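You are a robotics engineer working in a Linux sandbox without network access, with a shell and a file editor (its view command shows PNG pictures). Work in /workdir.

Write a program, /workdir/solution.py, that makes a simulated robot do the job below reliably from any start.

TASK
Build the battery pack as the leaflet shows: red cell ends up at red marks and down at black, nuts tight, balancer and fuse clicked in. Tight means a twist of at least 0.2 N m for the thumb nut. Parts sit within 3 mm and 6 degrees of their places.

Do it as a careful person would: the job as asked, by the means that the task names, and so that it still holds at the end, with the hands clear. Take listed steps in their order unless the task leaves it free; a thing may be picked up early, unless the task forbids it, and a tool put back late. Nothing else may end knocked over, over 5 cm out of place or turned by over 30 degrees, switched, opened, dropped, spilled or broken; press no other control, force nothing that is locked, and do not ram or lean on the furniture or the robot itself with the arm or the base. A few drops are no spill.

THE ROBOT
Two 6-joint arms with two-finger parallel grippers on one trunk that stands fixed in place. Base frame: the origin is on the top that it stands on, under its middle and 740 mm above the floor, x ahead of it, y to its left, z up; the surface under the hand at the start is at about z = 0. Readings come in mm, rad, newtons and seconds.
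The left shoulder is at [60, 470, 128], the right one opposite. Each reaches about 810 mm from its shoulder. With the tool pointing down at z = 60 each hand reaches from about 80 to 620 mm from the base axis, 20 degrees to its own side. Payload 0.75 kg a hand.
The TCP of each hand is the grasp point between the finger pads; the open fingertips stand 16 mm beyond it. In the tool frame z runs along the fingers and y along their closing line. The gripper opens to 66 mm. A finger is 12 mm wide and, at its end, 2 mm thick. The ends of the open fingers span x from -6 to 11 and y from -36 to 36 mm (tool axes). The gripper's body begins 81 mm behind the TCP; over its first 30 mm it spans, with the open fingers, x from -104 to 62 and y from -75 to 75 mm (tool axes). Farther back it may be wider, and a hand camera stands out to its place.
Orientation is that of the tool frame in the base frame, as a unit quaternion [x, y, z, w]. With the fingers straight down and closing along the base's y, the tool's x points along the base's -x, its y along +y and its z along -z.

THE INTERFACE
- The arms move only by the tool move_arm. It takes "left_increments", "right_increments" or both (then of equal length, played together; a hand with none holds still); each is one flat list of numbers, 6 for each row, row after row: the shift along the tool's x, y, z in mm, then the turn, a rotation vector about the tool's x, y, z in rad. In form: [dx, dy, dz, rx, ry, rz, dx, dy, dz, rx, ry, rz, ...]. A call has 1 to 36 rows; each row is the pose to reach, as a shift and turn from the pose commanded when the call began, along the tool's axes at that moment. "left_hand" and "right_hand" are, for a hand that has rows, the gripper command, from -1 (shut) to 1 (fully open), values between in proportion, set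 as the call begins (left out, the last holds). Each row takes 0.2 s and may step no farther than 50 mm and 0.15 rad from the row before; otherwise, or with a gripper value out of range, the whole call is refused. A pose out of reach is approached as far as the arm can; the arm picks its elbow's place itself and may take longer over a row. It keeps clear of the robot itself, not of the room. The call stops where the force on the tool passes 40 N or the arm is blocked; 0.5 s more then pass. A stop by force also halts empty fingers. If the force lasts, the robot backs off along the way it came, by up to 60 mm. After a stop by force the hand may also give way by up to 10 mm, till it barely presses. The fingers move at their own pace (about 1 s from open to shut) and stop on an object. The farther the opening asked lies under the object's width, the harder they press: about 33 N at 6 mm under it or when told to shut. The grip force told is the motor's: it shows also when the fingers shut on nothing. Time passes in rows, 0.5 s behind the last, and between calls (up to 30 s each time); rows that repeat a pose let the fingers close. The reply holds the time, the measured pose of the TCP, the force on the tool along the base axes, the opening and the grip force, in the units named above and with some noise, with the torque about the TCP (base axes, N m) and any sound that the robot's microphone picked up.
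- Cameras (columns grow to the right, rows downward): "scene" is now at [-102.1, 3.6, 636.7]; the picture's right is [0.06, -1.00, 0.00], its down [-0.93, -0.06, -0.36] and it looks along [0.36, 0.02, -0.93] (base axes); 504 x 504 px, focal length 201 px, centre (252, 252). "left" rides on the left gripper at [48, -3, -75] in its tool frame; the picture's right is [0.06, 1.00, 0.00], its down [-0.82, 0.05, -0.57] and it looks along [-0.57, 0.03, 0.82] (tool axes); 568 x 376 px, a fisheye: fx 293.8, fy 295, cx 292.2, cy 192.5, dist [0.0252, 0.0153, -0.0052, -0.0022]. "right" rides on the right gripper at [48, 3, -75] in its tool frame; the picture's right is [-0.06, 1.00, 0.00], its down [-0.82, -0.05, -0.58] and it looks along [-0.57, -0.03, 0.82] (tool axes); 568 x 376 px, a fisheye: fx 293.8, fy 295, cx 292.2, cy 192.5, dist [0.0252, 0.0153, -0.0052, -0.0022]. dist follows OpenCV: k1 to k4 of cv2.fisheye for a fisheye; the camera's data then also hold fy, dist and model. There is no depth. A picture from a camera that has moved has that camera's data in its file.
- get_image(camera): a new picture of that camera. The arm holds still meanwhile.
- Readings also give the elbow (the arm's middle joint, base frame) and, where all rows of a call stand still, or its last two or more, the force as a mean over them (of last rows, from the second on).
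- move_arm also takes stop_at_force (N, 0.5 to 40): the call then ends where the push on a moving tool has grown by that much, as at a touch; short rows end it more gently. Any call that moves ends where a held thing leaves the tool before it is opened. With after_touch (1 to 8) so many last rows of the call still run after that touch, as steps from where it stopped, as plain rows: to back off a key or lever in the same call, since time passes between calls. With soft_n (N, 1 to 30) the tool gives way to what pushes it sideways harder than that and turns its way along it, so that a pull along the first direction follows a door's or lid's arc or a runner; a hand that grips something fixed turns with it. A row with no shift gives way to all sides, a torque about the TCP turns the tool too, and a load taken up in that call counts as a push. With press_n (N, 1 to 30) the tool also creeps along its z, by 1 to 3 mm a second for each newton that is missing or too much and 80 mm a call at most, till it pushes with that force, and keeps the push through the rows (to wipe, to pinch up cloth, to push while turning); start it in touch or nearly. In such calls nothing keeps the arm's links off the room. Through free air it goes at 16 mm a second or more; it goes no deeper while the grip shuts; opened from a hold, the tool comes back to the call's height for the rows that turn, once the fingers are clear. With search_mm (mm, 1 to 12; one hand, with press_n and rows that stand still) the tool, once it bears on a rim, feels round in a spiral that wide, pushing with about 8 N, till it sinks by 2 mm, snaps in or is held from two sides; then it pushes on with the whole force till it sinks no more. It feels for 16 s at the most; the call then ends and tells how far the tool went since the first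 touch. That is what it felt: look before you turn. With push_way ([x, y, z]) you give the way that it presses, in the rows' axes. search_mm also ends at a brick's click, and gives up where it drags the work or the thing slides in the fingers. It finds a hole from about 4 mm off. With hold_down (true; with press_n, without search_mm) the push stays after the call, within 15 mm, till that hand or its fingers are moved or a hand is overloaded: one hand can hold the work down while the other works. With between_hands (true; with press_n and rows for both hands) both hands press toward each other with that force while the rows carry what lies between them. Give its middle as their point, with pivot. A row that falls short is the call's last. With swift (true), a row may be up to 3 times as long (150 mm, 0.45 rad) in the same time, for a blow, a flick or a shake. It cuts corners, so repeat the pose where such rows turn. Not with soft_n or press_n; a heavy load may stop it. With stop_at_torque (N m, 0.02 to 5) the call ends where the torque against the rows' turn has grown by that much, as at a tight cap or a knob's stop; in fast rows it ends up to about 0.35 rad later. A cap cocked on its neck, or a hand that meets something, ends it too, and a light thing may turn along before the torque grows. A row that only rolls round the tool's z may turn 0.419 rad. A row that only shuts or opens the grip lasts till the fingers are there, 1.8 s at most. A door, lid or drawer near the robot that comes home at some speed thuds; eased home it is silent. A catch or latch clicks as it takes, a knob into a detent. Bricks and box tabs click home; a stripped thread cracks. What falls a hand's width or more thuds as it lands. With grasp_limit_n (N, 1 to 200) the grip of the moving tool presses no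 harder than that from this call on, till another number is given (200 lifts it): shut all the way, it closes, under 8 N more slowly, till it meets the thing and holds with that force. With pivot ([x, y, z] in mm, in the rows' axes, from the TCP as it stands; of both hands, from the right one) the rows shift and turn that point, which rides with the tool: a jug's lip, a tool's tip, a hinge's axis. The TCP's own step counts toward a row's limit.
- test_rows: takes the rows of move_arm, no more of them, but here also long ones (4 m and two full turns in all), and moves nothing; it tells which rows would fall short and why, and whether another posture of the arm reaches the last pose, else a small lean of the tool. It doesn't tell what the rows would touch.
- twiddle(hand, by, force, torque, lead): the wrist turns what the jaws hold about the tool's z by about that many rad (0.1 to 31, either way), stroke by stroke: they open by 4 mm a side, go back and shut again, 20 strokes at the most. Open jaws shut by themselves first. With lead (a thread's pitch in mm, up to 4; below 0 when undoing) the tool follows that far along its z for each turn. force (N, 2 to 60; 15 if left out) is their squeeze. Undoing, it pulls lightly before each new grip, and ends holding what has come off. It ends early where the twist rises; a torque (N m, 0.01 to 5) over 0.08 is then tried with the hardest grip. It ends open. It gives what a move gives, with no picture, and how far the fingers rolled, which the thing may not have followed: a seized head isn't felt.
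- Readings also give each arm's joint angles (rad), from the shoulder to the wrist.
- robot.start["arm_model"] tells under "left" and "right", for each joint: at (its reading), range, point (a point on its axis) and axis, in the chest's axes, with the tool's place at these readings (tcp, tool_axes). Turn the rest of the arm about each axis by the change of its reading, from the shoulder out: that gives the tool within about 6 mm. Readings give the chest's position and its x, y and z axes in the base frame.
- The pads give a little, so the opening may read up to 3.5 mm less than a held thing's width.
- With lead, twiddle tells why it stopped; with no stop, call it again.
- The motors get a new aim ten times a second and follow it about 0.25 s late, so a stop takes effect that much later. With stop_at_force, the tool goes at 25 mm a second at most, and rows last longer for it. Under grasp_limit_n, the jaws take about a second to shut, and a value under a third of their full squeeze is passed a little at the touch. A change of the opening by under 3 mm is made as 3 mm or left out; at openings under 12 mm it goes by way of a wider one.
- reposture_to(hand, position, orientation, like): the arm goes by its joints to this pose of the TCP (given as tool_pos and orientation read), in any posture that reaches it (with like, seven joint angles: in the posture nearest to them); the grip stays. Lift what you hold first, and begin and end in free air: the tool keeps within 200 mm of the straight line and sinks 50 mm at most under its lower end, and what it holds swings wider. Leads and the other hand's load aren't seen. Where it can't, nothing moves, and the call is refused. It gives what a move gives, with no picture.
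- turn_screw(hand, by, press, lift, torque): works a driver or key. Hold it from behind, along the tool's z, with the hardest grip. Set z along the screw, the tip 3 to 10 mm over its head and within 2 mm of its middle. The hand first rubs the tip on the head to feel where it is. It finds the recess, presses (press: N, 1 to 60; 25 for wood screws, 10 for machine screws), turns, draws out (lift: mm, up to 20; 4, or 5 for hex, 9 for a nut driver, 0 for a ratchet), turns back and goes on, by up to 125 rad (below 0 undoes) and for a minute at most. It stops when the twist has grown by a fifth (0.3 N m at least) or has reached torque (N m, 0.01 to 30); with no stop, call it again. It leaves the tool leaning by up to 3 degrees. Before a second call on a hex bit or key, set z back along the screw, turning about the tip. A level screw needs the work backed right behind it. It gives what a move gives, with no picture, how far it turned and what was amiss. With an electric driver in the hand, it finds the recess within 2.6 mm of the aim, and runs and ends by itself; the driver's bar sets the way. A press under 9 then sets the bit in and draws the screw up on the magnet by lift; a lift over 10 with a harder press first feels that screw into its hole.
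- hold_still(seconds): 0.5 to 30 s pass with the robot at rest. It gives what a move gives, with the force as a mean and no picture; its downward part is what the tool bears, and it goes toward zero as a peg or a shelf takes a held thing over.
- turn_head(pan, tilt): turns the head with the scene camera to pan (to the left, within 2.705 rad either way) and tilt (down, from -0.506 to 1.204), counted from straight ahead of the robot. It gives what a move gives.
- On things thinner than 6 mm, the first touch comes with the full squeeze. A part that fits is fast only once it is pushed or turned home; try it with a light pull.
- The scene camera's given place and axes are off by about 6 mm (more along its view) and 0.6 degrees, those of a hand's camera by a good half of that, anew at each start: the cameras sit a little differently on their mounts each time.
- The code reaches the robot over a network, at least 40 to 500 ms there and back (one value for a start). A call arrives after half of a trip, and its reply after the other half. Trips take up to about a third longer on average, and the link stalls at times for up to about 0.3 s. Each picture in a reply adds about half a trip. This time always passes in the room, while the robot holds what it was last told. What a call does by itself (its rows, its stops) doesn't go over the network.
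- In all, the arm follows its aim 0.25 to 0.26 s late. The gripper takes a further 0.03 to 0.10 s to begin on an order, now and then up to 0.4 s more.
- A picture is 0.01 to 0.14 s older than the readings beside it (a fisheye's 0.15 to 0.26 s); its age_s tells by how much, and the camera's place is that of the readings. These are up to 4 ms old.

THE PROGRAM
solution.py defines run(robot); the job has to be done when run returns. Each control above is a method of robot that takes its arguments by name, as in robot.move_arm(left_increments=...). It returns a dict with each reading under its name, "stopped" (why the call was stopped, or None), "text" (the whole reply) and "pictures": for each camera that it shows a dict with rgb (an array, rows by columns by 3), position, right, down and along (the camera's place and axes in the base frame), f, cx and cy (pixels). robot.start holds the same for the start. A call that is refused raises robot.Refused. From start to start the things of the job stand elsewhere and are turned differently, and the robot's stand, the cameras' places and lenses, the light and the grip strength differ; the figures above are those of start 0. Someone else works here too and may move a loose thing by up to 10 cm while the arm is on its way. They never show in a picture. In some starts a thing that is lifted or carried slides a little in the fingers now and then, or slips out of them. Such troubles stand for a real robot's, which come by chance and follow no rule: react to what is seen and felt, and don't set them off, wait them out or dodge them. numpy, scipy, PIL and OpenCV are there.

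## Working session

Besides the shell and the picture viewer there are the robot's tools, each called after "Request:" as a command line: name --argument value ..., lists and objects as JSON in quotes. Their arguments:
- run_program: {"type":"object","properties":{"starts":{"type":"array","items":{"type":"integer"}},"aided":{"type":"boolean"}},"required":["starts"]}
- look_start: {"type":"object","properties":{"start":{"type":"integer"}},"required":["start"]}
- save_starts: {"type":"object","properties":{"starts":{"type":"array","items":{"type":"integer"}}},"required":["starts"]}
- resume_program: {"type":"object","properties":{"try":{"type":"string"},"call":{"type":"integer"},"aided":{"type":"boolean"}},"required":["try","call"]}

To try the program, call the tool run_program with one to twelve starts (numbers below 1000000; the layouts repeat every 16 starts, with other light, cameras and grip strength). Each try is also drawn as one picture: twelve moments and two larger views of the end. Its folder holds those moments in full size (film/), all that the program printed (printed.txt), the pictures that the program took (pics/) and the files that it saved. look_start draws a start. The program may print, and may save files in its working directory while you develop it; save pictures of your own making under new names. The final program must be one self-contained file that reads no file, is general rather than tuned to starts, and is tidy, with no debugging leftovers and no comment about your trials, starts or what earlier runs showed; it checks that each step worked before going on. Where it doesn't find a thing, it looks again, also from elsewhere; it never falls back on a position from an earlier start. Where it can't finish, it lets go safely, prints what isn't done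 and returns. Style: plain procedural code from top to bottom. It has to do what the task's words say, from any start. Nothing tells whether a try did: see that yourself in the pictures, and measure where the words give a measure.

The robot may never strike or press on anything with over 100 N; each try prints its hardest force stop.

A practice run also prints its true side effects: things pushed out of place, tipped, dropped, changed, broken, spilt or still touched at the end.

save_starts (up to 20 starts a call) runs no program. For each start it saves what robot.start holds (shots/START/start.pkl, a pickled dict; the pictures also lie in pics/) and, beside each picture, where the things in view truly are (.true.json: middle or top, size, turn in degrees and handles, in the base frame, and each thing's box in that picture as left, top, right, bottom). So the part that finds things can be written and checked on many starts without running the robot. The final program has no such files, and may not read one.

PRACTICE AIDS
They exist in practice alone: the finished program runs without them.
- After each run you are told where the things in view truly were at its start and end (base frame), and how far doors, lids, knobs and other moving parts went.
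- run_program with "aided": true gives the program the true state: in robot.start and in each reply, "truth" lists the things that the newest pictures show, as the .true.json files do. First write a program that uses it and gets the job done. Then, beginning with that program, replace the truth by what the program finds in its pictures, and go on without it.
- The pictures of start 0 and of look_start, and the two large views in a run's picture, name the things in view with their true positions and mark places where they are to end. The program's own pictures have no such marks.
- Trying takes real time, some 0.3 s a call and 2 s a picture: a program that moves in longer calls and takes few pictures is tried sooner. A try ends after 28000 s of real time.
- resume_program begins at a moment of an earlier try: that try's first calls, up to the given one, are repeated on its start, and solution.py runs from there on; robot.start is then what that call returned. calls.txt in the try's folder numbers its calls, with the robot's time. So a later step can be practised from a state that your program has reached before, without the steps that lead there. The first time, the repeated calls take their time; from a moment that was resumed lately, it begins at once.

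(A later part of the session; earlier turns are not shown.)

```bash
cd /workdir; cat src/a_geometry.py src/b_parts.py
```

```text
import itertools
from types import SimpleNamespace

import cv2
import numpy as np
from scipy.spatial.transform import Rotation

S = SimpleNamespace()
HANDS = ("left", "right")
UP = np.array([0.0, 0.0, 1.0])
DEG = np.pi / 180


class Setback(Exception):
    """A step went wrong: why, and which thing, if any, has to be looked for."""

    def __init__(self, why, lost=None):
        super().__init__(why)
        self.lost = lost


# ---------------------------------------------------------------- poses (4 x 4, mm and rad)

def pose(shift=(0, 0, 0), turn=(0, 0, 0)):
    T = np.eye(4)
    T[:3, :3] = cv2.Rodrigues(np.array(turn, float))[0]
    T[:3, 3] = shift
    return T


def flat(x, y, z, yaw=0.0):
    return pose((x, y, z), (0, 0, yaw))


def inverse(T):
    return np.linalg.inv(T)


def apply(T, points):
    return np.asarray(points, float) @ T[:3, :3].T + T[:3, 3]


def turn_of(T):
    return Rotation.from_matrix(T[:3, :3]).as_rotvec()


def yaw_of(T):
    return np.arctan2(T[1, 0], T[0, 0])


def wrap(angle, period=2 * np.pi):
    return (angle + period / 2) % period - period / 2


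def unit(v):
    return v / (np.linalg.norm(v, axis=-1, keepdims=True) + 1e-12)


def shifted(T, by):
    return pose(by) @ T


def between(A, B, share):
    T = A @ pose(turn=share * turn_of(inverse(A) @ B))
    T[:3, 3] = A[:3, 3] + share * (B[:3, 3] - A[:3, 3])
    return T


def apart(A, B):
    """Shift and turn, along the base axes, that take pose A to pose B."""
    return np.r_[B[:3, 3] - A[:3, 3], turn_of(B @ inverse(A))]


def moved(T, step):
    M = pose(turn=step[3:]) @ T
    M[:3, 3] = T[:3, 3] + step[:3]
    return M


# ---------------------------------------------------------------- shapes made of boxes and rods

def box(x, y, z, colour, holes=(), bevel=0.0):
    """Spans along x, y and z; holes (x, y, radius) go through along z, and begin under their bevel."""
    return dict(low=np.array([x[0], y[0], z[0]], float), high=np.array([x[1], y[1], z[1]], float),
                colour=colour, holes=holes, bevel=bevel)


def rod(x, y, radius, z, colour):
    return dict(box(around(x, 2 * radius), around(y, 2 * radius), z, colour), rod=np.array([x, y, radius, *z], float))


def around(middle, size):
    return middle - size / 2, middle + size / 2


def line_points(a, b, spacing=1.0):
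    count = max(1, int(round(np.linalg.norm(b - a) / spacing)) - 2)
    share = (np.arange(count) + 1.5) / (count + 2)
    return np.c_[a + np.outer(share, b - a), np.tile(unit(b - a), (count, 1))]


def circle_points(x, y, radius, z):
    a = np.linspace(0, 2 * np.pi, max(16, int(6.3 * radius)), endpoint=False)
    return np.c_[x + radius * np.cos(a), y + radius * np.sin(a), np.full(len(a), z), -np.sin(a), np.cos(a), 0 * a]


def shape(solids):
    """Adds points along all edges (place and direction) to a list of solids."""
    edges = []
    for s in solids:
        if "rod" in s:
            x, y, radius, z0, z1 = s["rod"]
            edges += [circle_points(x, y, radius, z) for z in ((z0, z1) if z1 - z0 > 0.5 else (z1,))]
            continue
        low, high = s["low"], s["high"]
        levels = [(a, b) if b - a > 0.5 else (b,) for a, b in zip(low, high)]
        for i, j, k in ((0, 1, 2), (1, 2, 0), (2, 0, 1)):
            for u in levels[j] if len(levels[i]) == 2 else ():
                for v in levels[k]:
                    a, b = low.copy(), high.copy()
                    a[[j, k]] = b[[j, k]] = u, v
                    edges.append(line_points(a, b))
        edges += [circle_points(*hole, high[2] - s["bevel"]) for hole in s["holes"]]
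    boxes = np.array([(s["low"], s["high"]) for s in solids])
    return dict(solids=solids, edges=np.vstack(edges), boxes=boxes, low=boxes.min((0, 1)) - 1, high=boxes.max((0, 1)) + 1)


def corners_of(boxes):
    return np.vstack([np.where(pick, boxes[:, 0], boxes[:, 1]) for pick in np.ndindex(2, 2, 2)])


def room_between(boxes, points):
    """How far the nearest point stays outside the boxes (below 0: inside)."""
    return np.maximum(boxes[:, None, 0] - points, points - boxes[:, None, 1]).max(2).min(initial=1000)


def cross_box(low, high, eye, rays):
    a, b = (low - eye) / rays, (high - eye) / rays
    near = np.minimum(a, b)
    return near, near.max(1), np.maximum(a, b).min(1)


def cross_tube(x, y, radius, eye, rays):
    ox, oy = eye[0] - x, eye[1] - y
    a = rays[:, 0] ** 2 + rays[:, 1] ** 2
    b = ox * rays[:, 0] + oy * rays[:, 1]
    square = b * b - a * (ox * ox + oy * oy - radius * radius)
    root = np.sqrt(np.maximum(square, 0))
    return np.where(square > 0, (-b - root) / a, np.inf), (-b + root) / a


def cast_solid(solid, eye, rays):
    """How far each ray goes before it meets the solid, and the surface's normal there."""
    normal = np.zeros_like(rays)
    if "rod" in solid:
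        x, y, radius, z0, z1 = solid["rod"]
        near, far = cross_tube(x, y, radius, eye, rays)
        a, b = (z0 - eye[2]) / rays[:, 2], (z1 - eye[2]) / rays[:, 2]
        t, far = np.maximum(near, np.minimum(a, b)), np.minimum(far, np.maximum(a, b))
        t[(t >= far) | (t < 0)] = np.inf
        side = np.isfinite(t) & (t == near)
        normal[:, 2] = -np.sign(rays[:, 2]) * ~side
        normal[side, :2] = (eye[:2] + t[side, None] * rays[side, :2] - (x, y)) / radius
        return t, normal
    near, t, far = cross_box(solid["low"], solid["high"], eye, rays)
    face = near.argmax(1)
    normal[np.arange(len(t)), face] = -np.sign(rays[np.arange(len(t)), face])
    t[(t >= far) | (t < 0)] = np.inf
    rim = t + solid["bevel"] / np.abs(rays[:, 2])
    for x, y, radius in solid["holes"]:
        enter, wall = cross_tube(x, y, radius, eye, rays)
        inside = (enter < rim) & (rim < wall) & (face == 2)
        t[inside] = np.where(wall < far, wall, np.inf)[inside]
        normal[inside] = -UP
    return t, normal


def cast(things, eye, rays):
    """Distance and colour of what each ray meets among the (shape, pose) pairs or on the table.
    There are three colours: in light from above, in the hand's shadow, where metal is dark, and where metal glares."""
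    depth = np.where(rays[:, 2] < 0, -(eye[2] + 2) / np.minimum(rays[:, 2], -1e-6), 1e6)
    colour = np.tile(np.outer((1, 0.6, 1), TABLE), (len(rays), 1, 1))
    for form, T in things:
        own_eye, own_rays = apply(inverse(T), eye), rays @ T[:3, :3] + 1e-9
        _, near, far = cross_box(form["low"], form["high"], own_eye, own_rays)
        some = np.flatnonzero((near < far) & (near < depth) & (far > 0))
        for solid in form["solids"] if len(some) else ():
            t, normal = cast_solid(solid, own_eye, own_rays[some])
            nearer = t < depth[some]
            if nearer.any():
                rise = normal[nearer] @ T[2, :3]
                depth[some[nearer]] = t[nearer]
                lit, own = 0.64 + np.where(rise > 0, 0.36, 0.16) * rise, np.array(solid["colour"])
                looks = (own, 0.35 * own, WOOD) if solid["colour"] in METALS else (own, own, own)
                colour[some[nearer]] = np.c_[lit, 0.75 - 0.15 * abs(rise), lit][..., None] * np.array(looks)
    return depth, colour


# ---------------------------------------------------------------- cameras

def to_pixels(lens, points):
    """Pixels of points that are given in the camera's frame."""
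    off = np.hypot(points[..., 0], points[..., 1]) + 1e-9
    if "dist" in lens:
        a = np.minimum(np.arctan2(off, points[..., 2]), 1.5)
        scale = a * np.polyval(np.r_[lens["dist"][::-1], 1], a * a) / off
    else:
        scale = 1 / np.maximum(points[..., 2], 1.0)
    return np.stack([lens["f"] * scale * points[..., 0] + lens["cx"] - 0.5,
                     lens.get("fy", lens["f"]) * scale * points[..., 1] + lens["cy"] - 0.5], -1)


def to_rays(lens, pixels):
    """Unit rays, in the camera's frame, through pixels."""
    xy = (np.asarray(pixels, float) + 0.5 - (lens["cx"], lens["cy"])) / (lens["f"], lens.get("fy", lens["f"]))
    if "dist" not in lens:
        return unit(np.c_[xy, np.ones(len(xy))])
    a = off = np.linalg.norm(xy, axis=1) + 1e-9
    for _ in range(5):
        a = off / np.polyval(np.r_[lens["dist"][::-1], 1], a * a)
    return np.c_[xy * (np.sin(a) / off)[:, None], np.cos(a)]


def pick_up(image, pixels):
    """The image's values at pixels (an array of rows by columns by 2)."""
    return cv2.remap(image, pixels.astype(np.float32), None, cv2.INTER_LINEAR, borderMode=cv2.BORDER_REPLICATE)


def is_free(view, pixels):
    """Which pixels lie in the picture and off the fingers."""
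    columns, rows = np.clip(np.round(pixels), 0, np.array(view["free"].shape[::-1]) - 1).astype(int).T
    return view["free"][rows, columns] > 0


def visible_edges(view, eye_pose, form, T, things, most=500):
    """Points on the edges of a thing that the camera should see, with the step in colour across each."""
    eye = eye_pose[:3, 3]
    own_eye = apply(inverse(T), eye)
    edges = [form["edges"]]
    for x, y, radius, z0, z1 in [s["rod"] for s in form["solids"] if "rod" in s]:
        toward = own_eye[:2] - (x, y)
        if z1 - z0 > 2 and np.linalg.norm(toward) > 1.2 * radius:
            for a in np.arctan2(toward[1], toward[0]) + np.array([-1, 1]) * np.arccos(radius / np.linalg.norm(toward)):
                foot = np.array([x + radius * np.cos(a), y + radius * np.sin(a), z0])
                edges.append(line_points(foot, foot + (z1 - z0) * UP))
    edges = np.vstack(edges)
    points = apply(T, edges[:, :3])
    reach = np.linalg.norm(points - eye, axis=1)
    across = np.cross(unit(points - eye), edges[:, 3:] @ T[:3, :3].T)
    length = np.linalg.norm(across, axis=1) * view["f"] / reach
    length *= is_free(view, to_pixels(view, apply(inverse(eye_pose), points)))
    keep = np.diff(np.floor(np.cumsum(length) / max(1.5, length.sum() / (3 * most))), prepend=0) > 0
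    edges, points, reach, across = edges[keep], points[keep], reach[keep], unit(across[keep])
    if not len(edges):
        return edges, np.zeros((0, 3, 3))
    seen = [cast(things, eye, unit(points + across * (side * reach / view["f"])[:, None] - eye))
            for side in (-1.2, 1.2, -0.1, 0.1)]
    step = seen[1][1] - seen[0][1]
    keep = np.abs(np.minimum(seen[2][0], seen[3][0]) - reach) < 3 + reach / view["f"]
    size = (step[:, 0] ** 2).sum(1)
    keep &= (size > 30 ** 2) & (((seen[3][1] - seen[2][1]) * step)[:, 0].sum(1) > 0.5 * size)
    return edges[keep], step[keep]


def edge_pixels(view, relative, edges):
    """For edge points of a thing at a pose relative to the camera: their pixels, the edges' normals in the
    picture, and how the pixels move with a small shift and turn of the thing along its own axes."""
    points = apply(relative, edges[:, :3])
    pixels = to_pixels(view, points)
    slope = (to_pixels(view, points[:, None] + 0.01 * relative[:3, :3].T) - pixels[:, None]).transpose(0, 2, 1) / 0.01
    along = unit(np.einsum("nij,nj->ni", slope, edges[:, 3:]))
    return pixels, np.c_[-along[:, 1], along[:, 0]], np.concatenate([slope, np.cross(edges[:, None, :3], slope)], 2)


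def nearest_edges(view, pixels, normals, steps, span):
    """For each point, how far along its normal the picture has an edge with an expected step in colour,
    and how clear that edge is (0 to 1)."""
    offsets = np.arange(-span - 1.5, span + 1.51, 0.5)
    profile = pick_up(view["image"], pixels[:, None] + normals[:, None] * offsets[None, :, None])
    change = profile[:, 4:] - profile[:, :-4]
    offsets = offsets[2:-2]
    size = np.linalg.norm(steps, axis=2).mean(1)
    strength = np.einsum("nsc,nlc->nsl", change, unit(steps)).max(2)
    likeness = np.clip(strength / (np.linalg.norm(change, axis=2) + 1), 0, 1)
    clear = np.clip(strength / (6 + 0.22 * size[:, None]), 0, 1) * np.clip((likeness - 0.4) / 0.4, 0, 1)
    peak = (strength[:, 1:-1] >= strength[:, :-2]) & (strength[:, 1:-1] > strength[:, 2:])
    merit = peak * clear[:, 1:-1] * np.sqrt(np.abs(strength[:, 1:-1])) / (1 + 2 * (offsets[1:-1] / span) ** 2)
    n, best = np.arange(len(pixels)), merit.argmax(1) + 1
    a, b, c = strength[n, best - 1], strength[n, best], strength[n, best + 1]
    fraction = np.clip((a - c) / np.minimum(2 * (a - 2 * b + c), -1e-6), -0.5, 0.5)
    return offsets[best] + 0.5 * fraction, clear[n, best] * (merit[n, best - 1] > 0)


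# ---------------------------------------------------------------- the parts (origin: middle of the underside)

TABLE, WOOD, PLATE, SOCKET = (115, 135, 145), (230, 220, 180), (95, 95, 97), (74, 74, 74)
WHITE, INK, BLACK, DARK = (218, 218, 210), (235, 235, 225), (55, 55, 55), (25, 22, 20)
RED, TEAL, CAP, COPPER = (220, 55, 50), (60, 175, 165), (190, 190, 185), (175, 100, 55)
STEEL, THREAD, BRASS, TAB = (135, 140, 140), (300, 300, 295), (195, 155, 45), (235, 180, 130)
ORANGE, YELLOW, GREEN, PURPLE = (225, 120, 50), (235, 195, 50), (55, 145, 70), (120, 65, 160)
METALS = (CAP, STEEL, THREAD, TAB)

ROW, SOCKET_ROW = 22.3, -35.7
HOLES, PEGS, STUDS = (75, 45, 15, -15, -45, -75), (60, 0, -60), (108, -108)
TRAY_HOLES = [(x, y) for x in (-28, 28) for y in (-52, 0, 52)]
HOLDERS = {"balancer": (42, 75), "fuse": (42, 12)}
OVER, SIDE = pose(turn=(np.pi, 0, 0)), pose(turn=(0, np.pi / 2, 0))


def slab(width, length, z, colour, at=(0, 0), **more):
    return box(around(at[0], width), around(at[1], length), z, colour, **more)


def base_solids():
    face = ROW - 16
    solids = [slab(110.3, 260.3, (-1, 8), PLATE, (0.3, 0)),
              slab(32.2, 190, (9, 33), WHITE, (ROW, 0), holes=[(ROW, y, 11.3) for y in HOLES], bevel=2.6)]
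    for i, y in enumerate(HOLES):
        colour = BLACK if i % 2 else RED
        solids += [rod(ROW, y, 5.85, (13, 13.2), COPPER), slab(18, 18, (8.9, 9), colour, (-4.65, y)),
                   box((face - 0.2, face), around(y, 18), around(22, 18), colour)]
        for across, along in ((3.4, 11.7), (11.7, 3.4))[:2 - i % 2]:
            solids += [slab(across, along, (9, 9.1), INK, (-4.65, y)),
                       box((face - 0.3, face), around(y, along), around(22, across), INK)]
    for y, length, slot in ((55, 47.8, (4.6, 30.6)), (-55, 32.8, (3.6, 20.5))):
        solids += [slab(17.9, length, (9, 23), SOCKET, (SOCKET_ROW, y)), slab(*slot, (23, 23.1), DARK, (SOCKET_ROW, y))]
    for y, colour in zip(STUDS, (RED, BLACK)):
        solids += [rod(SOCKET_ROW, y, 5.9, (9, 20.5), colour), rod(ROW, y, 6.45, (9, 69.5), STEEL),
                   rod(ROW, y, 6.45, (69.5, 69.6), WHITE), rod(ROW, y, 2.9, (69.6, 101), STEEL),
                   rod(ROW, y, 2.9, (101, 114.5), THREAD)]
    return solids


STUD_HOLES = [(0, y, 3.45) for y in STUDS]
FORMS = {kind: shape(solids) for kind, solids in {
    "base": base_solids(),
    "leaflet": [box((0, 302), (-213, 213), (-2, 0), INK), box((13, 72), (-198, -48), (0, 0.1), BLACK),
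                box((44, 63), (-192, -54), (0, 0.2), YELLOW)],
    "cell tray": [slab(100, 160, (0, 24), WOOD, holes=[(x, y, 12) for x, y in TRAY_HOLES])],
    "parts tray": [slab(149.5, 219.5, (0, 8), WOOD), slab(17.5, 44, (8, 22), WOOD, HOLDERS["balancer"]),
                   slab(17.5, 29, (8, 22), WOOD, HOLDERS["fuse"])],
    "cell": [rod(0, 0, 10.33, (0.7, 57.9), TEAL), rod(0, 0, 10.37, (57.9, 68.5), RED),
             rod(0, 0, 4, (68.5, 70.1), CAP), rod(0, 0, 8.4, (-0.31, -0.3), CAP)],
    "frame": [slab(32.3, 240.4, (0, 10), WHITE, holes=STUD_HOLES + [(0, y, 11.4) for y in HOLES])]
    + [slab(8, 3.7, (10, 23.5), WHITE, (0, y)) for y in PEGS],
    "link": [slab(15.9, 43.5, (0.3, 2.3), TAB), slab(15.8, 23.6, (2.3, 14), ORANGE), slab(8.6, 4.8, (14, 14.1), DARK)],
    "bar": [slab(32, 240, (0, 10), YELLOW, holes=STUD_HOLES)],
    "nut": [rod(0, 0, 12.55, (4, 14), BRASS), rod(0, 0, 6, (0, 4), BRASS), rod(0, 0, 3.2, (14, 14.1), DARK)],
    "balancer": [slab(13.6, 43.4, (12, 39), GREEN), slab(4, 30, (0, 12), CAP)],
    "fuse": [slab(11.6, 28.4, (12, 31), PURPLE), slab(3, 20, (0, 12), CAP)],
}.items()}

CELLS, LINKS, NUTS = ([f"{kind} {i + 1}" for i in range(count)] for kind, count in (("cell", 6), ("link", 3), ("nut", 2)))
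LONG_PARTS = ("frame", "bar")
THINGS = ["base", "leaflet", "cell tray", "parts tray", "frame", "bar", "balancer", "fuse"] + CELLS + LINKS + NUTS

# The outline of a finger as its hand's camera sees it: x, y outward from the pad, z (tool axes).
FINGER = np.array([[12.2, 13.5, -9], [7.2, 2.4, 16.3], [7.2, 0.2, 16.3], [-2.7, 0.2, 16.4], [-27.3, 7.1, -51]])
TIP = np.array([2.2, 0, 16.3])


def hand_boxes(gap):
    """The gripper as boxes in the tool frame."""
    boxes = [((-23, -78, -125), (23, 78, -80)), ((-42, -42, -240), (42, 42, -92)),
             ((-105, -30, -145), (-42, 30, -98)), ((23, -24, -105), (66, 24, -68))]
    depths = (0, 3, 7, 12, 20, 30, 45, 60, 97)
    for near, far in zip(depths, depths[1:]):
        inner, outer = gap / 2 + 0.1 * near, gap / 2 + min(2.4 + 0.44 * far, 28)
        boxes += [((-min(2.7 + 0.365 * far, 28), y0, TIP[2] - far), (min(7.2 + 0.28 * far, 29), y1, TIP[2] - near))
                  for y0, y1 in ((inner, outer), (-outer, -inner))]
    return np.array(boxes, float)


def kind_of(name):
    return name.rstrip(" 123456")


def form_of(name):
    return FORMS[kind_of(name)]
```

```bash
cd /workdir; cat src/c_belief.py
```

```text
# ---------------------------------------------------------------- where everything is, and how surely
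# One Kalman filter holds the pose of each camera and thing on what carries it, and for each hand
# how far its joints truly are from their readings.

NODES = list(HANDS) + ["left camera", "right camera", "scene camera"] + THINGS
NOWHERE = pose((0, 0, -5000))


def block(name):
    return slice(6 * NODES.index(name), 6 * NODES.index(name) + 6)


def doubt(side, height, tilt, yaw):
    """A covariance from deviations in mm and degrees."""
    return np.diag(np.array([side, side, height, tilt * DEG, tilt * DEG, yaw * DEG]) ** 2)


def place(name):
    if name is None:
        return np.eye(4)
    if name in HANDS:
        return true_pose(name, S.joints[name])
    return place(S.carrier[name]) @ S.pose[name]


def relative(viewer, name):
    return inverse(place(viewer)) @ place(name)


def known():
    return [name for name in THINGS if place(name)[2, 3] > NOWHERE[2, 3] / 2]


def family(name):
    """A thing and all that it carries."""
    return [name] + [member for child in THINGS if S.carrier[child] == name for member in family(child)]


def put(name, T, carrier, spread):
    """Begins anew with a thing at a pose on its carrier."""
    S.pose[name], S.carrier[name] = T, carrier
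    S.cov[block(name)] = S.cov[:, block(name)] = 0
    loosen(name, spread)


def loosen(name, spread):
    S.cov[block(name), block(name)] += spread


def lever(name, T):
    """How a pose that rides with the named thing moves, along its own axes, with a step of the whole state."""
    A = np.zeros((6, len(S.cov)))
    while name:
        axes = T[:3, :3].T @ place(S.carrier[name])[:3, :3]
        arm = (T[:3, 3] - place(name)[:3, 3]) @ T[:3, :3]
        A[:, block(name)] = np.block([[axes, np.cross(axes.T, arm).T], [np.zeros((3, 3)), axes]])
        if name in HANDS:
            A[:, block(name)] = A[:, block(name)] @ forward(name, S.joints[name])[1]
        name = S.carrier[name]
    return A


def link(viewer, name):
    return lever(name, place(name)) - lever(viewer, place(name))


def carry(name, carrier):
    """Lets a thing ride on another carrier from now on."""
    T, change = relative(carrier, name), np.eye(len(S.cov))
    change[block(name)] = np.kron(np.eye(2), T[:3, :3]) @ link(carrier, name)
    S.pose[name], S.carrier[name], S.cov = T, carrier, change @ S.cov @ change.T


def gain_of(viewer, name):
    A = link(viewer, name)
    spread = A @ S.cov @ A.T + 1e-12 * np.eye(6)
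    return S.cov @ A.T @ inverse(spread), spread


def follow(viewer, name, gain, goal):
    """Moves the state by the likeliest way till the thing stands at that pose to the viewer."""
    for _ in range(3):
        step = gain @ apart(np.eye(4), inverse(relative(viewer, name)) @ goal)
        S.pose = {node: (np.add if node in HANDS else moved)(T, step[block(node)]) for node, T in S.pose.items()}


def sharpen(gain, spread, information):
    S.cov = S.cov - gain @ (spread - inverse(inverse(spread) + information)) @ gain.T
    S.cov = (S.cov + S.cov.T) / 2


def forget_offsets(hand):
    put(hand, np.zeros(6), None, np.diag(np.array([0.5, 0.6, 0.7, 2.3, 2.3, 2.5]) * DEG) ** 2)


def drift(hand):
    """The joints' offsets change as the arm moves."""
    size = min(0.0003 + 0.012 * np.linalg.norm(S.joints[hand] - S.judged[hand]), 0.025)
    loosen(hand, np.diag(size * np.array([0.35, 0.35, 0.45, 1, 1, 1])) ** 2)
    S.judged[hand] = S.joints[hand]


# ---------------------------------------------------------------- seeing

def camera_pose(picture):
    T = pose(picture["position"])
    T[:3, :3] = Rotation.from_matrix(np.transpose([picture["right"], picture["down"], picture["along"]])).as_matrix()
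    return T


def tints(rgb):
    """Brightness and two damped differences of colour."""
    mixed = np.float32(rgb) @ np.float32([[1 / 6, 1, 0.5], [1 / 6, -1, 0.5], [1 / 6, 0, -1]])
    mixed[..., 1:] = 90 * np.tanh(mixed[..., 1:] / 90)
    return mixed


def finger_outline(side, gap):
    return (FINGER + (0, gap / 2, 0)) * (1, side, 1)


def make_view(source, picture):
    view = {key: picture[key] for key in ("f", "fy", "cx", "cy", "dist") if key in picture}
    rgb = np.float32(picture["rgb"])
    view.update(camera=source + " camera", image=cv2.GaussianBlur(rgb, (0, 0), 0.6),
                tints=tints(cv2.GaussianBlur(rgb, (0, 0), 1.2)))
    hidden = np.ones(rgb.shape[:2], np.uint8)
    hidden[1:-1, 1:-1] = 0
    if source in HANDS:
        for side in (1, -1):
            corners = finger_outline(side, S.gap[source])
            corners[0] += 0.6 * (corners[0] - corners[1])
            corners[4] += 0.3 * (corners[4] - corners[3])
            pixels = to_pixels(view, apply(inverse(S.pose[view["camera"]]), corners))
            cv2.fillPoly(hidden, [np.int32(np.r_[pixels, [[side * 2000, 2000], [side * 2000, pixels[0, 1]]]])], 1)
    for hand in HANDS:
        drift(hand)
    view["free"] = 1 - cv2.dilate(hidden, np.ones((5, 5), np.uint8))
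    return view


def take_view(source):
    return make_view(source, S.robot.get_image(camera=source)["pictures"][source])


def scenery(names):
    return [(form_of(name), place(name)) for name in names]


def patch(view, name, shown, count=300):
    """Points on and round a thing (in its own frame), and the tints that the camera should see there."""
    form, eye = form_of(name), place(view["camera"])[:3, 3]
    margin = np.clip(0.2 * min((form["high"] - form["low"])[:2]), 4, 10)
    edges = np.vstack([apply(T, member["edges"][:, :3]) for member, T in scenery(family(name))])
    points = S.random.choice(edges, count) + S.random.normal(0, margin, (count, 3))
    rays, reach = unit(points - eye), np.linalg.norm(points - eye, axis=1)
    depth, colour = cast(scenery(shown), eye, rays)
    points = eye + rays * np.where(abs(depth - reach) < 30, depth, reach)[:, None]
    return apply(inverse(place(name)), points), tints(colour[:, 0])


def likeness(view, points, expected):
    """For each set of points (camera frame), how well the picture's tints there go with the expected ones."""
    pixels = to_pixels(view, np.float32(points))
    weight = np.float32(pick_up(view["free"], pixels))[..., None]
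    total = weight.sum(1, keepdims=True) + 1e-6
    seen = pick_up(view["tints"], pixels)
    seen, expected = ((t - (t * weight).sum(1, keepdims=True) / total) * weight for t in (seen, expected))
    a, b, both = ((t * u).sum((1, 2)) for t, u in ((seen, seen), (expected, expected), (seen, expected)))
    return both / np.sqrt((a + 0.15 * b) * b + 1) * np.minimum(1, total[:, 0, 0] / 60)


def rough_step(expected, spread, rate):
    """The step from an expected pose, within its spread, that a rating of poses likes best."""
    middle, width, root = np.zeros(6), 1.3 * np.eye(6), np.linalg.cholesky(spread)
    for count in (1500, 400, 300, 300):
        draws = middle + S.random.normal(size=(count, 6)) @ width.T
        steps = draws @ root.T
        turns = expected[:3, :3] @ Rotation.from_rotvec(steps[:, 3:]).as_matrix()
        score = rate(turns, apply(expected, steps[:, :3])) - 0.004 * (draws ** 2).sum(1)
        best = draws[np.argsort(-score)[:20]]
        middle = best[0]
        width = np.linalg.cholesky(0.6 * (best - middle).T @ (best - middle) / len(best) + 1e-5 * np.eye(6))
    return root @ middle


def matching_step(view, name, spread):
    points, colours = patch(view, name, known())
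    return rough_step(relative(view["camera"], name), spread, lambda turns, shifts: likeness(
        view, points @ turns.transpose(0, 2, 1) + shifts[:, None], colours))


def fine_step(view, expected, spread, step, span, edges, colour_steps):
    """Draws edge points to the picture's edges: the better step, its information, how many points count
    and the share of them that fit."""
    pixels, normals, slopes = edge_pixels(view, expected @ pose(step[:3], step[3:]), edges)
    off, clear = nearest_edges(view, pixels, normals, colour_steps, span)
    H = np.einsum("ni,nij->nj", normals, slopes)
    off = off + H @ step
    for _ in range(5):
        weight = clear / (1 + ((off - H @ step) / (0.2 + span / 4)) ** 2) ** 2 * 4 / (1 + len(off) / 150)
        information = (H.T * weight) @ H
        step = np.linalg.solve(information + inverse(spread), (H.T * weight) @ off)
    found, due = (clear > 0.4) & (abs(off - H @ step) < 1), np.linalg.norm(colour_steps[:, -1], axis=1) > 30
    count = max(10, (found | due).sum())
    return SimpleNamespace(step=step, information=information, count=count, share=found.sum() / count)


def fit(view, name, search=True):
    """The best fit of a thing to a picture, as a step from its expected pose; None if it can't be in sight."""
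    camera, form, before = view["camera"], form_of(name), S.pose
    expected, starts, fits = relative(camera, name), [np.zeros(6)], []
    gain, spread = gain_of(camera, name)
    pixels, _, slopes = edge_pixels(view, expected, form["edges"][::7])
    slopes = slopes[is_free(view, pixels)]
    if len(slopes) < 4:
        return None
    blur = np.sqrt(np.einsum("nai,ij,naj->n", slopes, spread, slopes).mean())
    if search and blur > 2.5:
        starts.append(matching_step(view, name, spread))
    for step in starts:
        for spans in ((6, 4, 3), (3, 2, 2)) if blur > 1.2 else ((3, 2, 2),):
            follow(camera, name, gain, expected @ pose(step[:3], step[3:]))
            edges, colour_steps = visible_edges(view, place(camera), form, place(name), scenery(known()))
            if len(edges) < 15:
                break
            for span in spans:
                match = fine_step(view, expected, spread, step, span, edges, colour_steps)
                step = match.step
        else:
            fits.append(match)
    S.pose = before
    return max(fits, key=lambda match: match.share - 0.004 * match.step @ inverse(spread) @ match.step, default=None)


def see(view, name, search=True, least=0.5):
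    """Takes in where a picture shows a thing, and tells whether it does show it.
    A loose thing that is far from where it was expected has been moved."""
    camera, match = view["camera"], fit(view, name, search)
    if not match or match.share < least:
        return False
    if S.carrier[name] not in HANDS + ("base",) and match.step @ inverse(gain_of(camera, name)[1]) @ match.step > 16:
        loosen(name, doubt(20, 0, 0, 8))
    take_in(camera, name, match)
    return True


def take_in(camera, name, match):
    gain, spread = gain_of(camera, name)
    follow(camera, name, gain, relative(camera, name) @ pose(match.step[:3], match.step[3:]))
    sharpen(gain, spread, match.information)


def sight(view, name, least=0.5):
    """Sees a thing where it is expected, or else where a nudge may have left it."""
    cov = S.cov.copy()
    if see(view, name, least=least):
        return True
    loosen(name, doubt(5, 0.5, 0.3, 3))
    if see(view, name, least=least + 0.1):
        return True
    S.cov = cov
    return False


def fit_fingers(hand, view):
    """The fit of a hand's fingers to a picture from its own camera."""
    camera = hand + " camera"
    edges = np.vstack([line_points(*finger_outline(side, S.gap[hand])[[i, i + 1]]) * (1, 1, 1, side, side, side)
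                       for side in (1, -1) for i in (0, 2, 3)])
    expected, spread = relative(camera, hand), gain_of(camera, hand)[1]
    normals = edge_pixels(view, expected, edges)[1]

    def dark_inside(turns, shifts):
        pixels = to_pixels(view, edges[:, :3] @ turns.transpose(0, 2, 1) + shifts[:, None])
        inner, outer = (pick_up(view["image"], pixels + k * normals).mean(2) + 40 for k in (-3, 3))
        return np.clip(np.log(outer / inner), -0.5, 0.5).mean(1) * 2

    step = rough_step(expected, spread, dark_inside)
    for span in (6, 4, 3, 2, 2):
        match = fine_step(view, expected, spread, step, span, edges, np.full((len(edges), 1, 3), 120.0))
        step = match.step
    return match


def grid(middle, half_x, half_y, spacing):
    x, y = np.meshgrid(np.arange(-half_x, half_x + 1, spacing), np.arange(-half_y, half_y + 1, spacing))
    return apply(middle, np.c_[x.ravel(), y.ravel(), np.zeros(x.size)])


def covers(name, points, margin=0.0):
    """Which points lie over or under a thing's outline."""
    form, own = form_of(name), apply(inverse(place(name)), points)
    return ((own > form["low"] - margin) & (own < form["high"] + margin))[..., :2].all(-1)


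def proof(view, name, least):
    """How strongly a picture speaks for a thing at its pose: by the edge points that fit beyond chance.
    It doesn't if too small a share fits, or if it lacks the tints that the thing adds to what lies behind it."""
    eye, match = place(view["camera"])[:3, 3], fit(view, name, search=False)
    if not match or match.share < least:
        return 0
    points, colours = patch(view, name, known())
    rays = unit(apply(place(name), points) - eye)
    behind = tints(cast(scenery([other for other in known() if other not in family(name)]), eye, rays)[1][:, 0])
    behind -= behind.mean(0)
    added = colours - behind * (colours * behind).sum() / ((behind ** 2).sum() + 1)
    if likeness(view, apply(relative(view["camera"], name), points)[None], added)[0] < 0.25:
        return 0
    return (match.share - 0.4) * match.count


def find(view, name, rests, spots, carrier=None, least=0.5, beat=0.0):
    """Looks for a thing in each of some resting poses at each of some spots that nothing else is known to take up.
    Returns the proof for the best of them, or 0 if none beats the proof given."""
    poses, old_carrier, cov = dict(S.pose), S.carrier[name], S.cov.copy()
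    to_camera, to_carrier = inverse(place(view["camera"])), inverse(place(carrier))
    others = [other for other in known() if other not in family(name) + [carrier] and S.carrier[other] not in HANDS]
    for other in others:
        spots = spots[~covers(other, spots) | (spots[:, 2] > middle_of(other)[2])]
    spots = spots[is_free(view, to_pixels(view, apply(to_camera, spots)))]
    scores = np.zeros((len(rests), len(spots)))
    tiles = np.unique(np.round(spots[:, :2] / (0.5 * place(view["camera"])[2, 3])) @ (1, 1000), return_inverse=True)[1]
    for tile in np.unique(tiles):
        for i, rest in enumerate(rests):
            put(name, to_carrier @ shifted(rest, spots[tiles == tile].mean(0)), carrier, 0)
            points, colours = patch(view, name, family(name) + [carrier] * bool(carrier), 200)
            scores[i, tiles == tile] = likeness(view, apply(to_camera, apply(rest, points) + spots[tiles == tile, None]), colours)
    best, spread = (beat, None), doubt(40, 0.5, 0.2, 30)
    for _ in range(5):
        if scores.max(initial=0) < 0.15:
            break
        i, k = np.unravel_index(scores.argmax(), scores.shape)
        alike = [np.linalg.norm(turn_of(inverse(rest) @ rests[i])) < 0.4 for rest in rests]
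        scores[np.ix_(alike, np.linalg.norm(spots - spots[k], axis=1) < 22)] = 0
        put(name, to_carrier @ shifted(rests[i], spots[k]), carrier, spread)
        axes, slack = np.kron(np.eye(2), rests[i][:3, :3]), 2 + max(form_of(name)["high"] - form_of(name)["low"]) / 12
        step = matching_step(view, name, axes.T @ doubt(slack, 0.1, 0.1, 6) @ axes)
        T = S.pose[name] = S.pose[name] @ pose(step[:3], step[3:])
        if not any(covers(other, middle_of(name)) for other in others if kind_of(other) == kind_of(name)):
            best = max(best, (proof(view, name, least), T), key=lambda pair: pair[0])
        S.pose = dict(poses)
    if best[1] is None:
        S.pose, S.carrier[name], S.cov = poses, old_carrier, cov
        return 0
    put(name, best[1], carrier, spread)
    see(view, name, search=False, least=0)
    return best[0]


def middle_of(name):
    return apply(place(name), (form_of(name)["low"] + form_of(name)["high"]) / 2)


def begin(robot):
    """Sets up the state from the first readings."""
    S.robot, S.random = robot, np.random.default_rng(0)
    S.pose, S.carrier, S.cov = {}, {}, np.zeros((6 * len(NODES), 6 * len(NODES)))
    S.gap, S.joints, S.arm, S.slack = {}, {}, {}, {}
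    S.heard, S.setbacks, S.built, S.touched, S.pushed = "", 0, {}, set(), set()
    S.haunts, S.friction = {name: {} for name in THINGS}, {hand: [] for hand in HANDS}
    chest = pose(robot.start["chest position"])
    chest[:3, :3] = np.transpose(robot.start["chest axes"])
    for hand in HANDS:
        S.arm[hand], S.slack[hand] = arm_from(robot.start["arm_model"][hand], chest), np.zeros(6)
        mount = inverse(S.arm[hand].tool) @ camera_pose(robot.start["pictures"][hand])
        forget_offsets(hand)
        put(hand + " camera", mount, hand, doubt(4.5, 4.5, 0.35, 0.35))
    note(robot.start)
    S.judged, S.aim = dict(S.joints), dict(S.joints)
    for name in THINGS:
        put(name, NOWHERE, None, 0)
    put("scene camera", camera_pose(robot.start["pictures"]["scene"]), None, doubt(5, 7, 0.5, 0.5))
```

```bash
cd /workdir; cat src/d_motion.py src/e_plan.py
```

```text
# ---------------------------------------------------------------- the arms

JOINTS = [0, 1, 3, 4, 5, 6]
DEAD_BAND = np.array([5, 11, 7, 3, 2, 5]) / 1000


def arm_from(model, chest):
    tool = pose(model["tcp"])
    tool[:3, :3] = Rotation.from_matrix(np.transpose(model["tool_axes"])).as_matrix()
    return SimpleNamespace(at=np.array(model["at"])[JOINTS], limits=np.array(model["range"])[JOINTS].T,
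                           points=apply(chest, model["point"])[JOINTS], tool=chest @ tool,
                           axes=unit(np.array(model["axis"])[JOINTS] @ chest[:3, :3].T))


def forward(hand, joints):
    """The tool's pose at these joint angles, and its Jacobian."""
    arm, T, axes, points = S.arm[hand], np.eye(4), [], []
    for axis, point, angle in zip(arm.axes, arm.points, joints - arm.at):
        axes.append(T[:3, :3] @ axis)
        points.append(apply(T, point))
        turn = pose(turn=axis * angle)
        T = T @ shifted(turn, point - apply(turn, point))
    T = T @ arm.tool
    return T, np.c_[np.cross(axes, T[:3, 3] - points), axes].T


def backward(hand, goal, joints):
    """Joint angles, from those given, that bring the tool to a pose."""
    scale = np.array([1, 1, 1, 200, 200, 200])
    for _ in range(40):
        T, J = forward(hand, joints)
        error, J = apart(T, goal) * scale, J * scale[:, None]
        if abs(error).max() < 0.01:
            break
        step = np.linalg.solve(J.T @ J + 9 * np.eye(6), J.T @ error)
        joints = np.clip(joints + step * min(1, 0.4 / abs(step).max()), *S.arm[hand].limits)
    return joints


def note(reply):
    """Keeps the readings of a reply."""
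    S.reply = reply
    S.heard += str(reply.get("heard", ""))
    for hand in HANDS:
        T = pose(reply[hand + "_tool_pos"], Rotation.from_quat(reply[hand + "_orientation"]).as_rotvec())
        S.gap[hand] = reply[hand + "_finger_gap"]
        S.joints[hand] = backward(hand, T, np.array(reply[hand + "_joint angles"])[JOINTS])
    return reply["stopped"]


def true_pose(hand, joints):
    return forward(hand, joints + S.pose[hand])[0]


def joints_for(hand, goal, near):
    """Joint angles at which the hand truly has a pose."""
    return backward(hand, goal, near + S.pose[hand]) - S.pose[hand]


def load_of(hand):
    return next((name for name in THINGS if S.carrier[name] == hand), None)


def check_loads():
    for hand in HANDS:
        name = load_of(hand)
        if name and (S.gap[hand] < 5 or f"({hand} hand): the held thing left" in (S.reply["stopped"] or "")):
            carry(name, None)
            raise Setback(f"the {name} slipped out", name)


def retrust(hand, trust):
    """Friction keeps a joint a dead band behind its last aim, so the readings tell what is commanded;
    trust is their weight against the aim that was sent."""
    S.aim[hand] = S.aim[hand] + trust * (S.joints[hand] + DEAD_BAND * S.slack[hand] - S.aim[hand])


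def send(hand, aims, trust, **options):
    """One call whose rows are these joint aims."""
    start = inverse(forward(hand, S.aim[hand])[0])
    rows = [apart(np.eye(4), start @ forward(hand, aim)[0]) for aim in aims]
    stopped = note(S.robot.move_arm(**{hand + "_increments": np.round(rows, 5).ravel().tolist()}, **options))
    S.aim[hand] = aims[-1]
    retrust(hand, 1 if stopped else trust)
    check_loads()
    if stopped and "stop_at_torque" not in options:
        raise Setback(stopped)
    return stopped


def play(hand, path, touching=False, **options):
    """Moves through joint angles, one set a row, leading each joint by its dead band."""
    joints, slack, aims, slacks = S.joints[hand], S.slack[hand], [S.aim[hand]], [S.slack[hand]]
    for following in path + path[-1:]:
        moves = abs(following - joints) > 0.0015
        joints, slack = np.where(moves, following, joints), np.where(moves, np.sign(following - joints), slack)
        last, aim = aims[-1], joints + DEAD_BAND * slack
        step = apart(forward(hand, last)[0], forward(hand, aim)[0])
        count = int(max(np.linalg.norm(step[:3]) / 44, np.linalg.norm(step[3:]) / 0.13)) + 1
        aims += [last + (aim - last) * (i + 1) / count for i in range(count)]
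        slacks += [slack] * count
    trust = 0.0 if touching else 1.0 if np.ptp(aims, axis=0).max() > 0.1 else 0.4
    for i in range(1, len(aims), 36):
        S.slack[hand] = slacks[i:i + 36][-1]
        send(hand, aims[i:i + 36], trust, **options)


def line(hand, joints, goal, pace=35):
    """Joint angles along a straight line from those given to a pose, so many mm apart."""
    start, path = true_pose(hand, joints), [joints]
    step = apart(start, goal)
    count = int(max(np.linalg.norm(step[:3]) / pace, np.linalg.norm(step[3:]) / 0.1)) + 1
    for i in range(count):
        path.append(joints_for(hand, between(start, goal, (i + 1) / count), path[-1]))
    return path[1:]


def go(hand, goal, pace=35, **options):
    play(hand, line(hand, S.joints[hand], goal, pace), **options)


def reach(hand, goal, pace=6, within=2.0):
    """Goes to a pose, and makes up for what the soft joints leave over."""
    for _ in range(3):
        if np.linalg.norm(apart(place(hand), goal) * (1, 1, 1, 50, 50, 50)) > within:
            go(hand, goal, pace)


def roll(hand, angle, pace=0.4, **options):
    """Rolls the wrist to an angle and moves no other joint."""
    count = int(abs(angle - S.aim[hand][5]) / pace) + 1
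    return send(hand, np.linspace(S.aim[hand], np.r_[S.aim[hand][:5], angle], count + 1)[1:], 0, **options)


def feel_down(hand, force):
    """Feels round with what the hand holds till it sinks, and pushes it on with a force. Tells whether it sank."""
    stopped = note(S.robot.move_arm(**{hand + "_increments": [0.0] * 12}, press_n=force, search_mm=4,
                                    push_way=(-UP @ place(hand)[:3, :3]).tolist()))
    S.aim[hand], S.slack[hand] = S.joints[hand], np.zeros(6)
    check_loads()
    return bool(stopped)


def swing(hand, start, end):
    """Joint angles from one set to another, with the tool kept on a straight line that bends round the mast."""
    a, b = (forward(hand, joints)[0][:3, 3] for joints in (start, end))
    least = min(200, np.hypot(*a[:2]), np.hypot(*b[:2]))
    count = int(max(np.linalg.norm(b - a) / 32, abs(end - start)[[0, 3, 4, 5]].sum() / 0.12, abs(end - start).max() / 0.1)) + 1
    path = []
    for share in np.arange(1, count + 1) / count:
        joints = start + share * (end - start)
        T, point = forward(hand, joints)[0], a + share * (b - a)
        T[:3, 3] = np.r_[point[:2] * max(1, least / np.hypot(*point[:2])), point[2]]
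        path.append(backward(hand, T, joints))
    return path


def set_grip(hand, gap, **options):
    """Opens or shuts the fingers to a gap in mm."""
    return note(S.robot.move_arm(**{hand + "_increments": [0.0] * 12}, **opening(hand, gap), **options))


def opening(hand, gap):
    return {hand + "_hand": min(gap / 33 - 1, 1)}


def downward(point, yaw, lean=0.0):
    """The hand pointing down, its camera toward -x at yaw 0, leaning so that the fingers point away from the camera."""
    return flat(*point, yaw) @ pose(turn=(0, np.pi - lean, 0))


def bearing(hand, point):
    way = point - S.arm[hand].points[0]
    return np.arctan2(way[1], way[0])


def wrist_at(T):
    return apply(T, (0, 0, -200))


def stretch(hand, T):
    return np.linalg.norm(wrist_at(T) - S.arm[hand].points[1])


def arm_angles(hand, wrist):
    """The arm's heading, the upper arm's dip and the elbow's bend that bring the wrist to a point."""
    shoulder, elbow, _, own_wrist = S.arm[hand].points[1:5]
    upper, fore, way = (np.linalg.norm(b - a) for a, b in ((shoulder, elbow), (elbow, own_wrist), (shoulder, wrist)))
    lift, bend = np.arccos(np.clip([(upper ** 2 + way ** 2 - fore ** 2) / (2 * upper * way),
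                                    (way ** 2 - upper ** 2 - fore ** 2) / (2 * upper * fore)], -1, 1))
    return np.array([bearing(hand, wrist), -lift - np.arcsin((wrist - shoulder)[2] / way), bend])


def posture(hand, goal):
    """Joint angles for a pose, with the elbow up and the wrist bent the way it is for a downward tool."""
    arm, joints = S.arm[hand], np.zeros(6)
    change = arm_angles(hand, wrist_at(goal)) - arm_angles(hand, arm.points[4])
    joints[:3] = arm.at[:3] + change * (arm.axes[0, 2], 1, 1)
    T, J = forward(hand, joints)
    z, axes = goal[:3, 2] @ T[:3, :3], J[3:, 3:].T @ T[:3, :3]
    joints[3:5] = np.arctan2(z[1], z[0]) * axes[0, 2], np.arctan2(np.hypot(z[0], z[1]), z[2])
    joints[5] = turn_of(inverse(forward(hand, joints)[0]) @ goal)[2] * axes[2, 2]
    return joints


# ---------------------------------------------------------------- choosing hands and grips

PAD = np.array([2.2, 0, 11])
CLEAR_HEIGHT, LONGEST_STRETCH, NUT_WAIST = 130, 596, 8.5
LEANS, ACROSS = (0, 12, -12, 24, -24, 36, -36, 48, -48), 90 * DEG


def pinch(width, height, yaw=ACROSS, side=np.eye(4), offset=0.0, leans=LEANS, price=0.0):
    """A place to pinch a part: how wide it is there, and the pose of the pads' middle on it."""
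    return SimpleNamespace(width=width, leans=leans, price=price,
                           pads=flat(0, 0, height) @ side @ downward((0, 0, 0), yaw) @ pose((offset, 0, 0)))


def spare(width, height, side, yaw=0.0, out=0.0):
    """A pinch for a part that has fallen over, or that passes between the hands."""
    return pinch(width, height, yaw, side @ pose(out * UP), leans=(0, 24, -24), price=5)


PINCHES = {
    "cell": [pinch(21, 55), pinch(21, 15, side=OVER), spare(21, 18, SIDE), spare(21, 52, SIDE)],
    "frame": [pinch(32.3, 6.8)],
    "bar": [pinch(32.2, 6.8)],
    "link": [pinch(16, 8.5), pinch(23.6, 9.3, yaw=0, price=2), spare(43.5, 1.3, OVER), spare(16, 4, OVER, ACROSS),
             spare(43.5, 1.3, SIDE), spare(23.6, 9, SIDE), spare(13.7, 7.1, SIDE, ACROSS)],
    "nut": [pinch(25.8, NUT_WAIST, offset=PAD[0], leans=(0,)), spare(25.8, 7, OVER), spare(25.8, 9, SIDE)],
    "balancer": [pinch(14, 31), pinch(44, 31, yaw=0), pinch(14, 31, offset=9, price=2), pinch(14, 31, offset=-9, price=2),
                 spare(44, 19, OVER), spare(14, 19, OVER, ACROSS), spare(44, 19, SIDE, out=1)],
    "fuse": [pinch(12, 23), pinch(29, 23, yaw=0), spare(29, 18, OVER), spare(12, 18, OVER, ACROSS),
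             spare(29, 18, SIDE, out=1.5)],
}


def other(hand):
    return HANDS[1 - HANDS.index(hand)]


def alike_turns(name):
    """The turns about its own z that leave a part looking the same."""
    count = 24 if kind_of(name) in ("cell", "nut") else 2
    return [flat(0, 0, 0, 2 * np.pi * i / count) for i in range(count)]


def grips_of(name):
    """All ways to hold a part, the plainest first."""
    grips = []
    for p in PINCHES[kind_of(name)]:
        for lean in np.array(p.leans) * DEG:
            shallower = max(0, 5.3 * (np.cos(lean) - 1) + 5 * abs(np.sin(lean)))
            grips.append(SimpleNamespace(width=p.width, price=p.price + abs(lean) / (12 * DEG),
                                         hand=p.pads @ pose((0, 0, -shallower), (0, lean, 0)) @ pose(-PAD)))
    return sorted(grips, key=lambda grip: grip.price)


def clearance(T, gap, but):
    """The room between a hand at this pose and the table and all things but one."""
    boxes = hand_boxes(gap)
    corners = apply(T, corners_of(boxes))
    room = corners[:, 2].min()
    for name in known():
        form, at = form_of(name), place(name)
        if name != but and room_between(form["boxes"], apply(inverse(at), T[None, :3, 3])) < 200:
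            margin = 25 * (name == "leaflet")
            room = min(room, room_between(boxes, apply(inverse(T) @ at, form["edges"][::4, :3])) - margin,
                       room_between(form["boxes"], apply(inverse(at), corners)) - margin)
    return room


def span(name, T):
    """The lowest and the highest z of a thing at a pose."""
    z = apply(T, corners_of(form_of(name)["boxes"]))[:, 2]
    return z.min(), z.max()


def overhead(T, name, part=None):
    """A pose of the hand raised till it, and a part that rides with it, clear all that stands on the table."""
    lowest = apply(T, corners_of(hand_boxes(30)))[:, 2].min()
    if name:
        lowest = min(lowest, span(name, T @ S.pose[name] if part is None else part)[0])
    return shifted(T, max(0, CLEAR_HEIGHT - lowest) * UP)


def shoulder_room(hand, T):
    """How far a hand at this pose stays from the core of its own shoulder."""
    core = apply(inverse(T), S.arm[hand].points[0] * (1, 1, 0) + np.outer(range(20, 101, 10), UP))
    boxes = hand_boxes(30)[:, None]
    return np.linalg.norm(np.clip(core, boxes[:, :, 0], boxes[:, :, 1]) - core, axis=2).min()


def strain(hand, T):
    """How awkward a pose is for the arm; infinite if it is out of reach."""
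    if stretch(hand, T) > LONGEST_STRETCH:
        return np.inf
    joints = posture(hand, T)
    if (joints < S.arm[hand].limits[0] + 0.1).any() or (joints > S.arm[hand].limits[1] - 0.1).any():
        return np.inf
    return (max(0, stretch(hand, T) - 560) / 15 + 0.5 * abs(joints[3]) + 10 * max(0, 0.35 - abs(joints[4]))
            + 0.15 * joints[5] ** 2 + 0.5 * max(0, 104 - shoulder_room(hand, T)))


def best_turn(hand, name, part, hold, gap, turn_price=0.0):
    """Of the alike turns of a part at a pose, the one that suits a hand which holds it so, and its price."""
    options = []
    for turn in alike_turns(name):
        T = part @ turn @ hold
        if T[2, 2] < -0.6 and stretch(hand, overhead(T, name, part)) < LONGEST_STRETCH:
            turned = np.linalg.norm(turn_of(inverse(place(name)) @ part @ turn))
            options.append((strain(hand, T) + turn_price * turned, part @ turn))
    best = (np.inf, None)
    for price, turned in sorted(options, key=lambda option: option[0]):
        if price < best[0] and clearance(turned @ hold, gap, name) > 0.3:
            price += 0.3 * max(0, 5 - clearance(shifted(turned @ hold, 5 * UP), gap, name))
            best = min(best, (price, turned), key=lambda option: option[0])
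    return best


def best_approach(hand, name, grip):
    """The price of coming at a lying part for a grip, its turn, and how wide the fingers can be open for that."""
    for spare_room in (16, 10, 6):
        price, part = best_turn(hand, name, place(name), grip.hand, grip.width + spare_room)
        if price < np.inf:
            break
    return price + (16 - spare_room) / 2, part, grip.width + spare_room


def grip_on(name):
    """How a part is held now."""
    return SimpleNamespace(width=S.gap[S.carrier[name]], hand=inverse(S.pose[name]))


def meeting(giver, name, held, grip):
    """Where a hand that holds a part in one grip can offer it to the other hand for another:
    the price, and the poses of both hands."""
    taker, best = other(giver), (np.inf, None, None)
    across = unit((S.arm[taker].points[0] - S.arm[giver].points[0]))
    giving, taking = hand_boxes(held.width), hand_boxes(grip.width + 16)
    for turn in alike_turns(name)[::max(1, len(alike_turns(name)) // 4)]:
        G = inverse(held.hand) @ turn @ grip.hand
        if min(room_between(giving, apply(G, corners_of(taking))), room_between(taking, apply(inverse(G), corners_of(giving)))) < 3:
            continue
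        level = pose(turn=Rotation.align_vectors([across], [unit(UP - G[:3, 2])])[0].as_rotvec())
        for roll in np.arange(12) * np.pi / 6:
            T = pose(turn=roll * across) @ level
            T = shifted(T, (210, 0, 240) - apply(T, G[:3, 3] / 2))
            price = strain(giver, T) + strain(taker, T @ G) + 3 * (T[2, 2] + (T @ G)[2, 2])
            best = min(best, (price, T, T @ G), key=lambda option: option[0])
    return best


def cheapest(options):
    return [option[1:] for option in sorted(options, key=lambda option: option[0]) if option[0] < np.inf]


def plan(name, seat):
    """The hands and grips that hold a part in turn, from where it is to its seat; none if it can't be done."""
    holder, goal = S.carrier[name], place("base") @ seat
    picks, places, direct = [], [], [(np.inf, None)]
    if holder in HANDS:
        held = SimpleNamespace(hand=holder, grip=grip_on(name))
        picks.append((0, held))
        if best_turn(holder, name, goal, held.grip.hand, held.grip.width + 6)[0] < np.inf:
            return [held]
    for grip in grips_of(name):
        for hand in HANDS if grip.price <= min(price for price, _ in direct) else ():
            way = SimpleNamespace(hand=hand, grip=grip)
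            places.append((grip.price + best_turn(hand, name, goal, grip.hand, grip.width + 6)[0], way))
            if holder not in HANDS:
                price, way.part, way.gap = best_approach(hand, name, grip)
                picks.append((grip.price + price, way))
                direct.append((price + places[-1][0], way))
    pairs = cheapest([(a + b, first, last) for a, first in picks for b, last in places])

    def can_pass(giver, taker):
        return giver.hand != taker.hand and meeting(giver.hand, name, giver.grip, taker.grip)[0] < np.inf

    detours = ((first, way, last) for first, last in pairs[:12] for _, way in places)
    for ways in itertools.chain(cheapest(direct), pairs, detours):
        if all(map(can_pass, ways, ways[1:])):
            return ways
    return None
```

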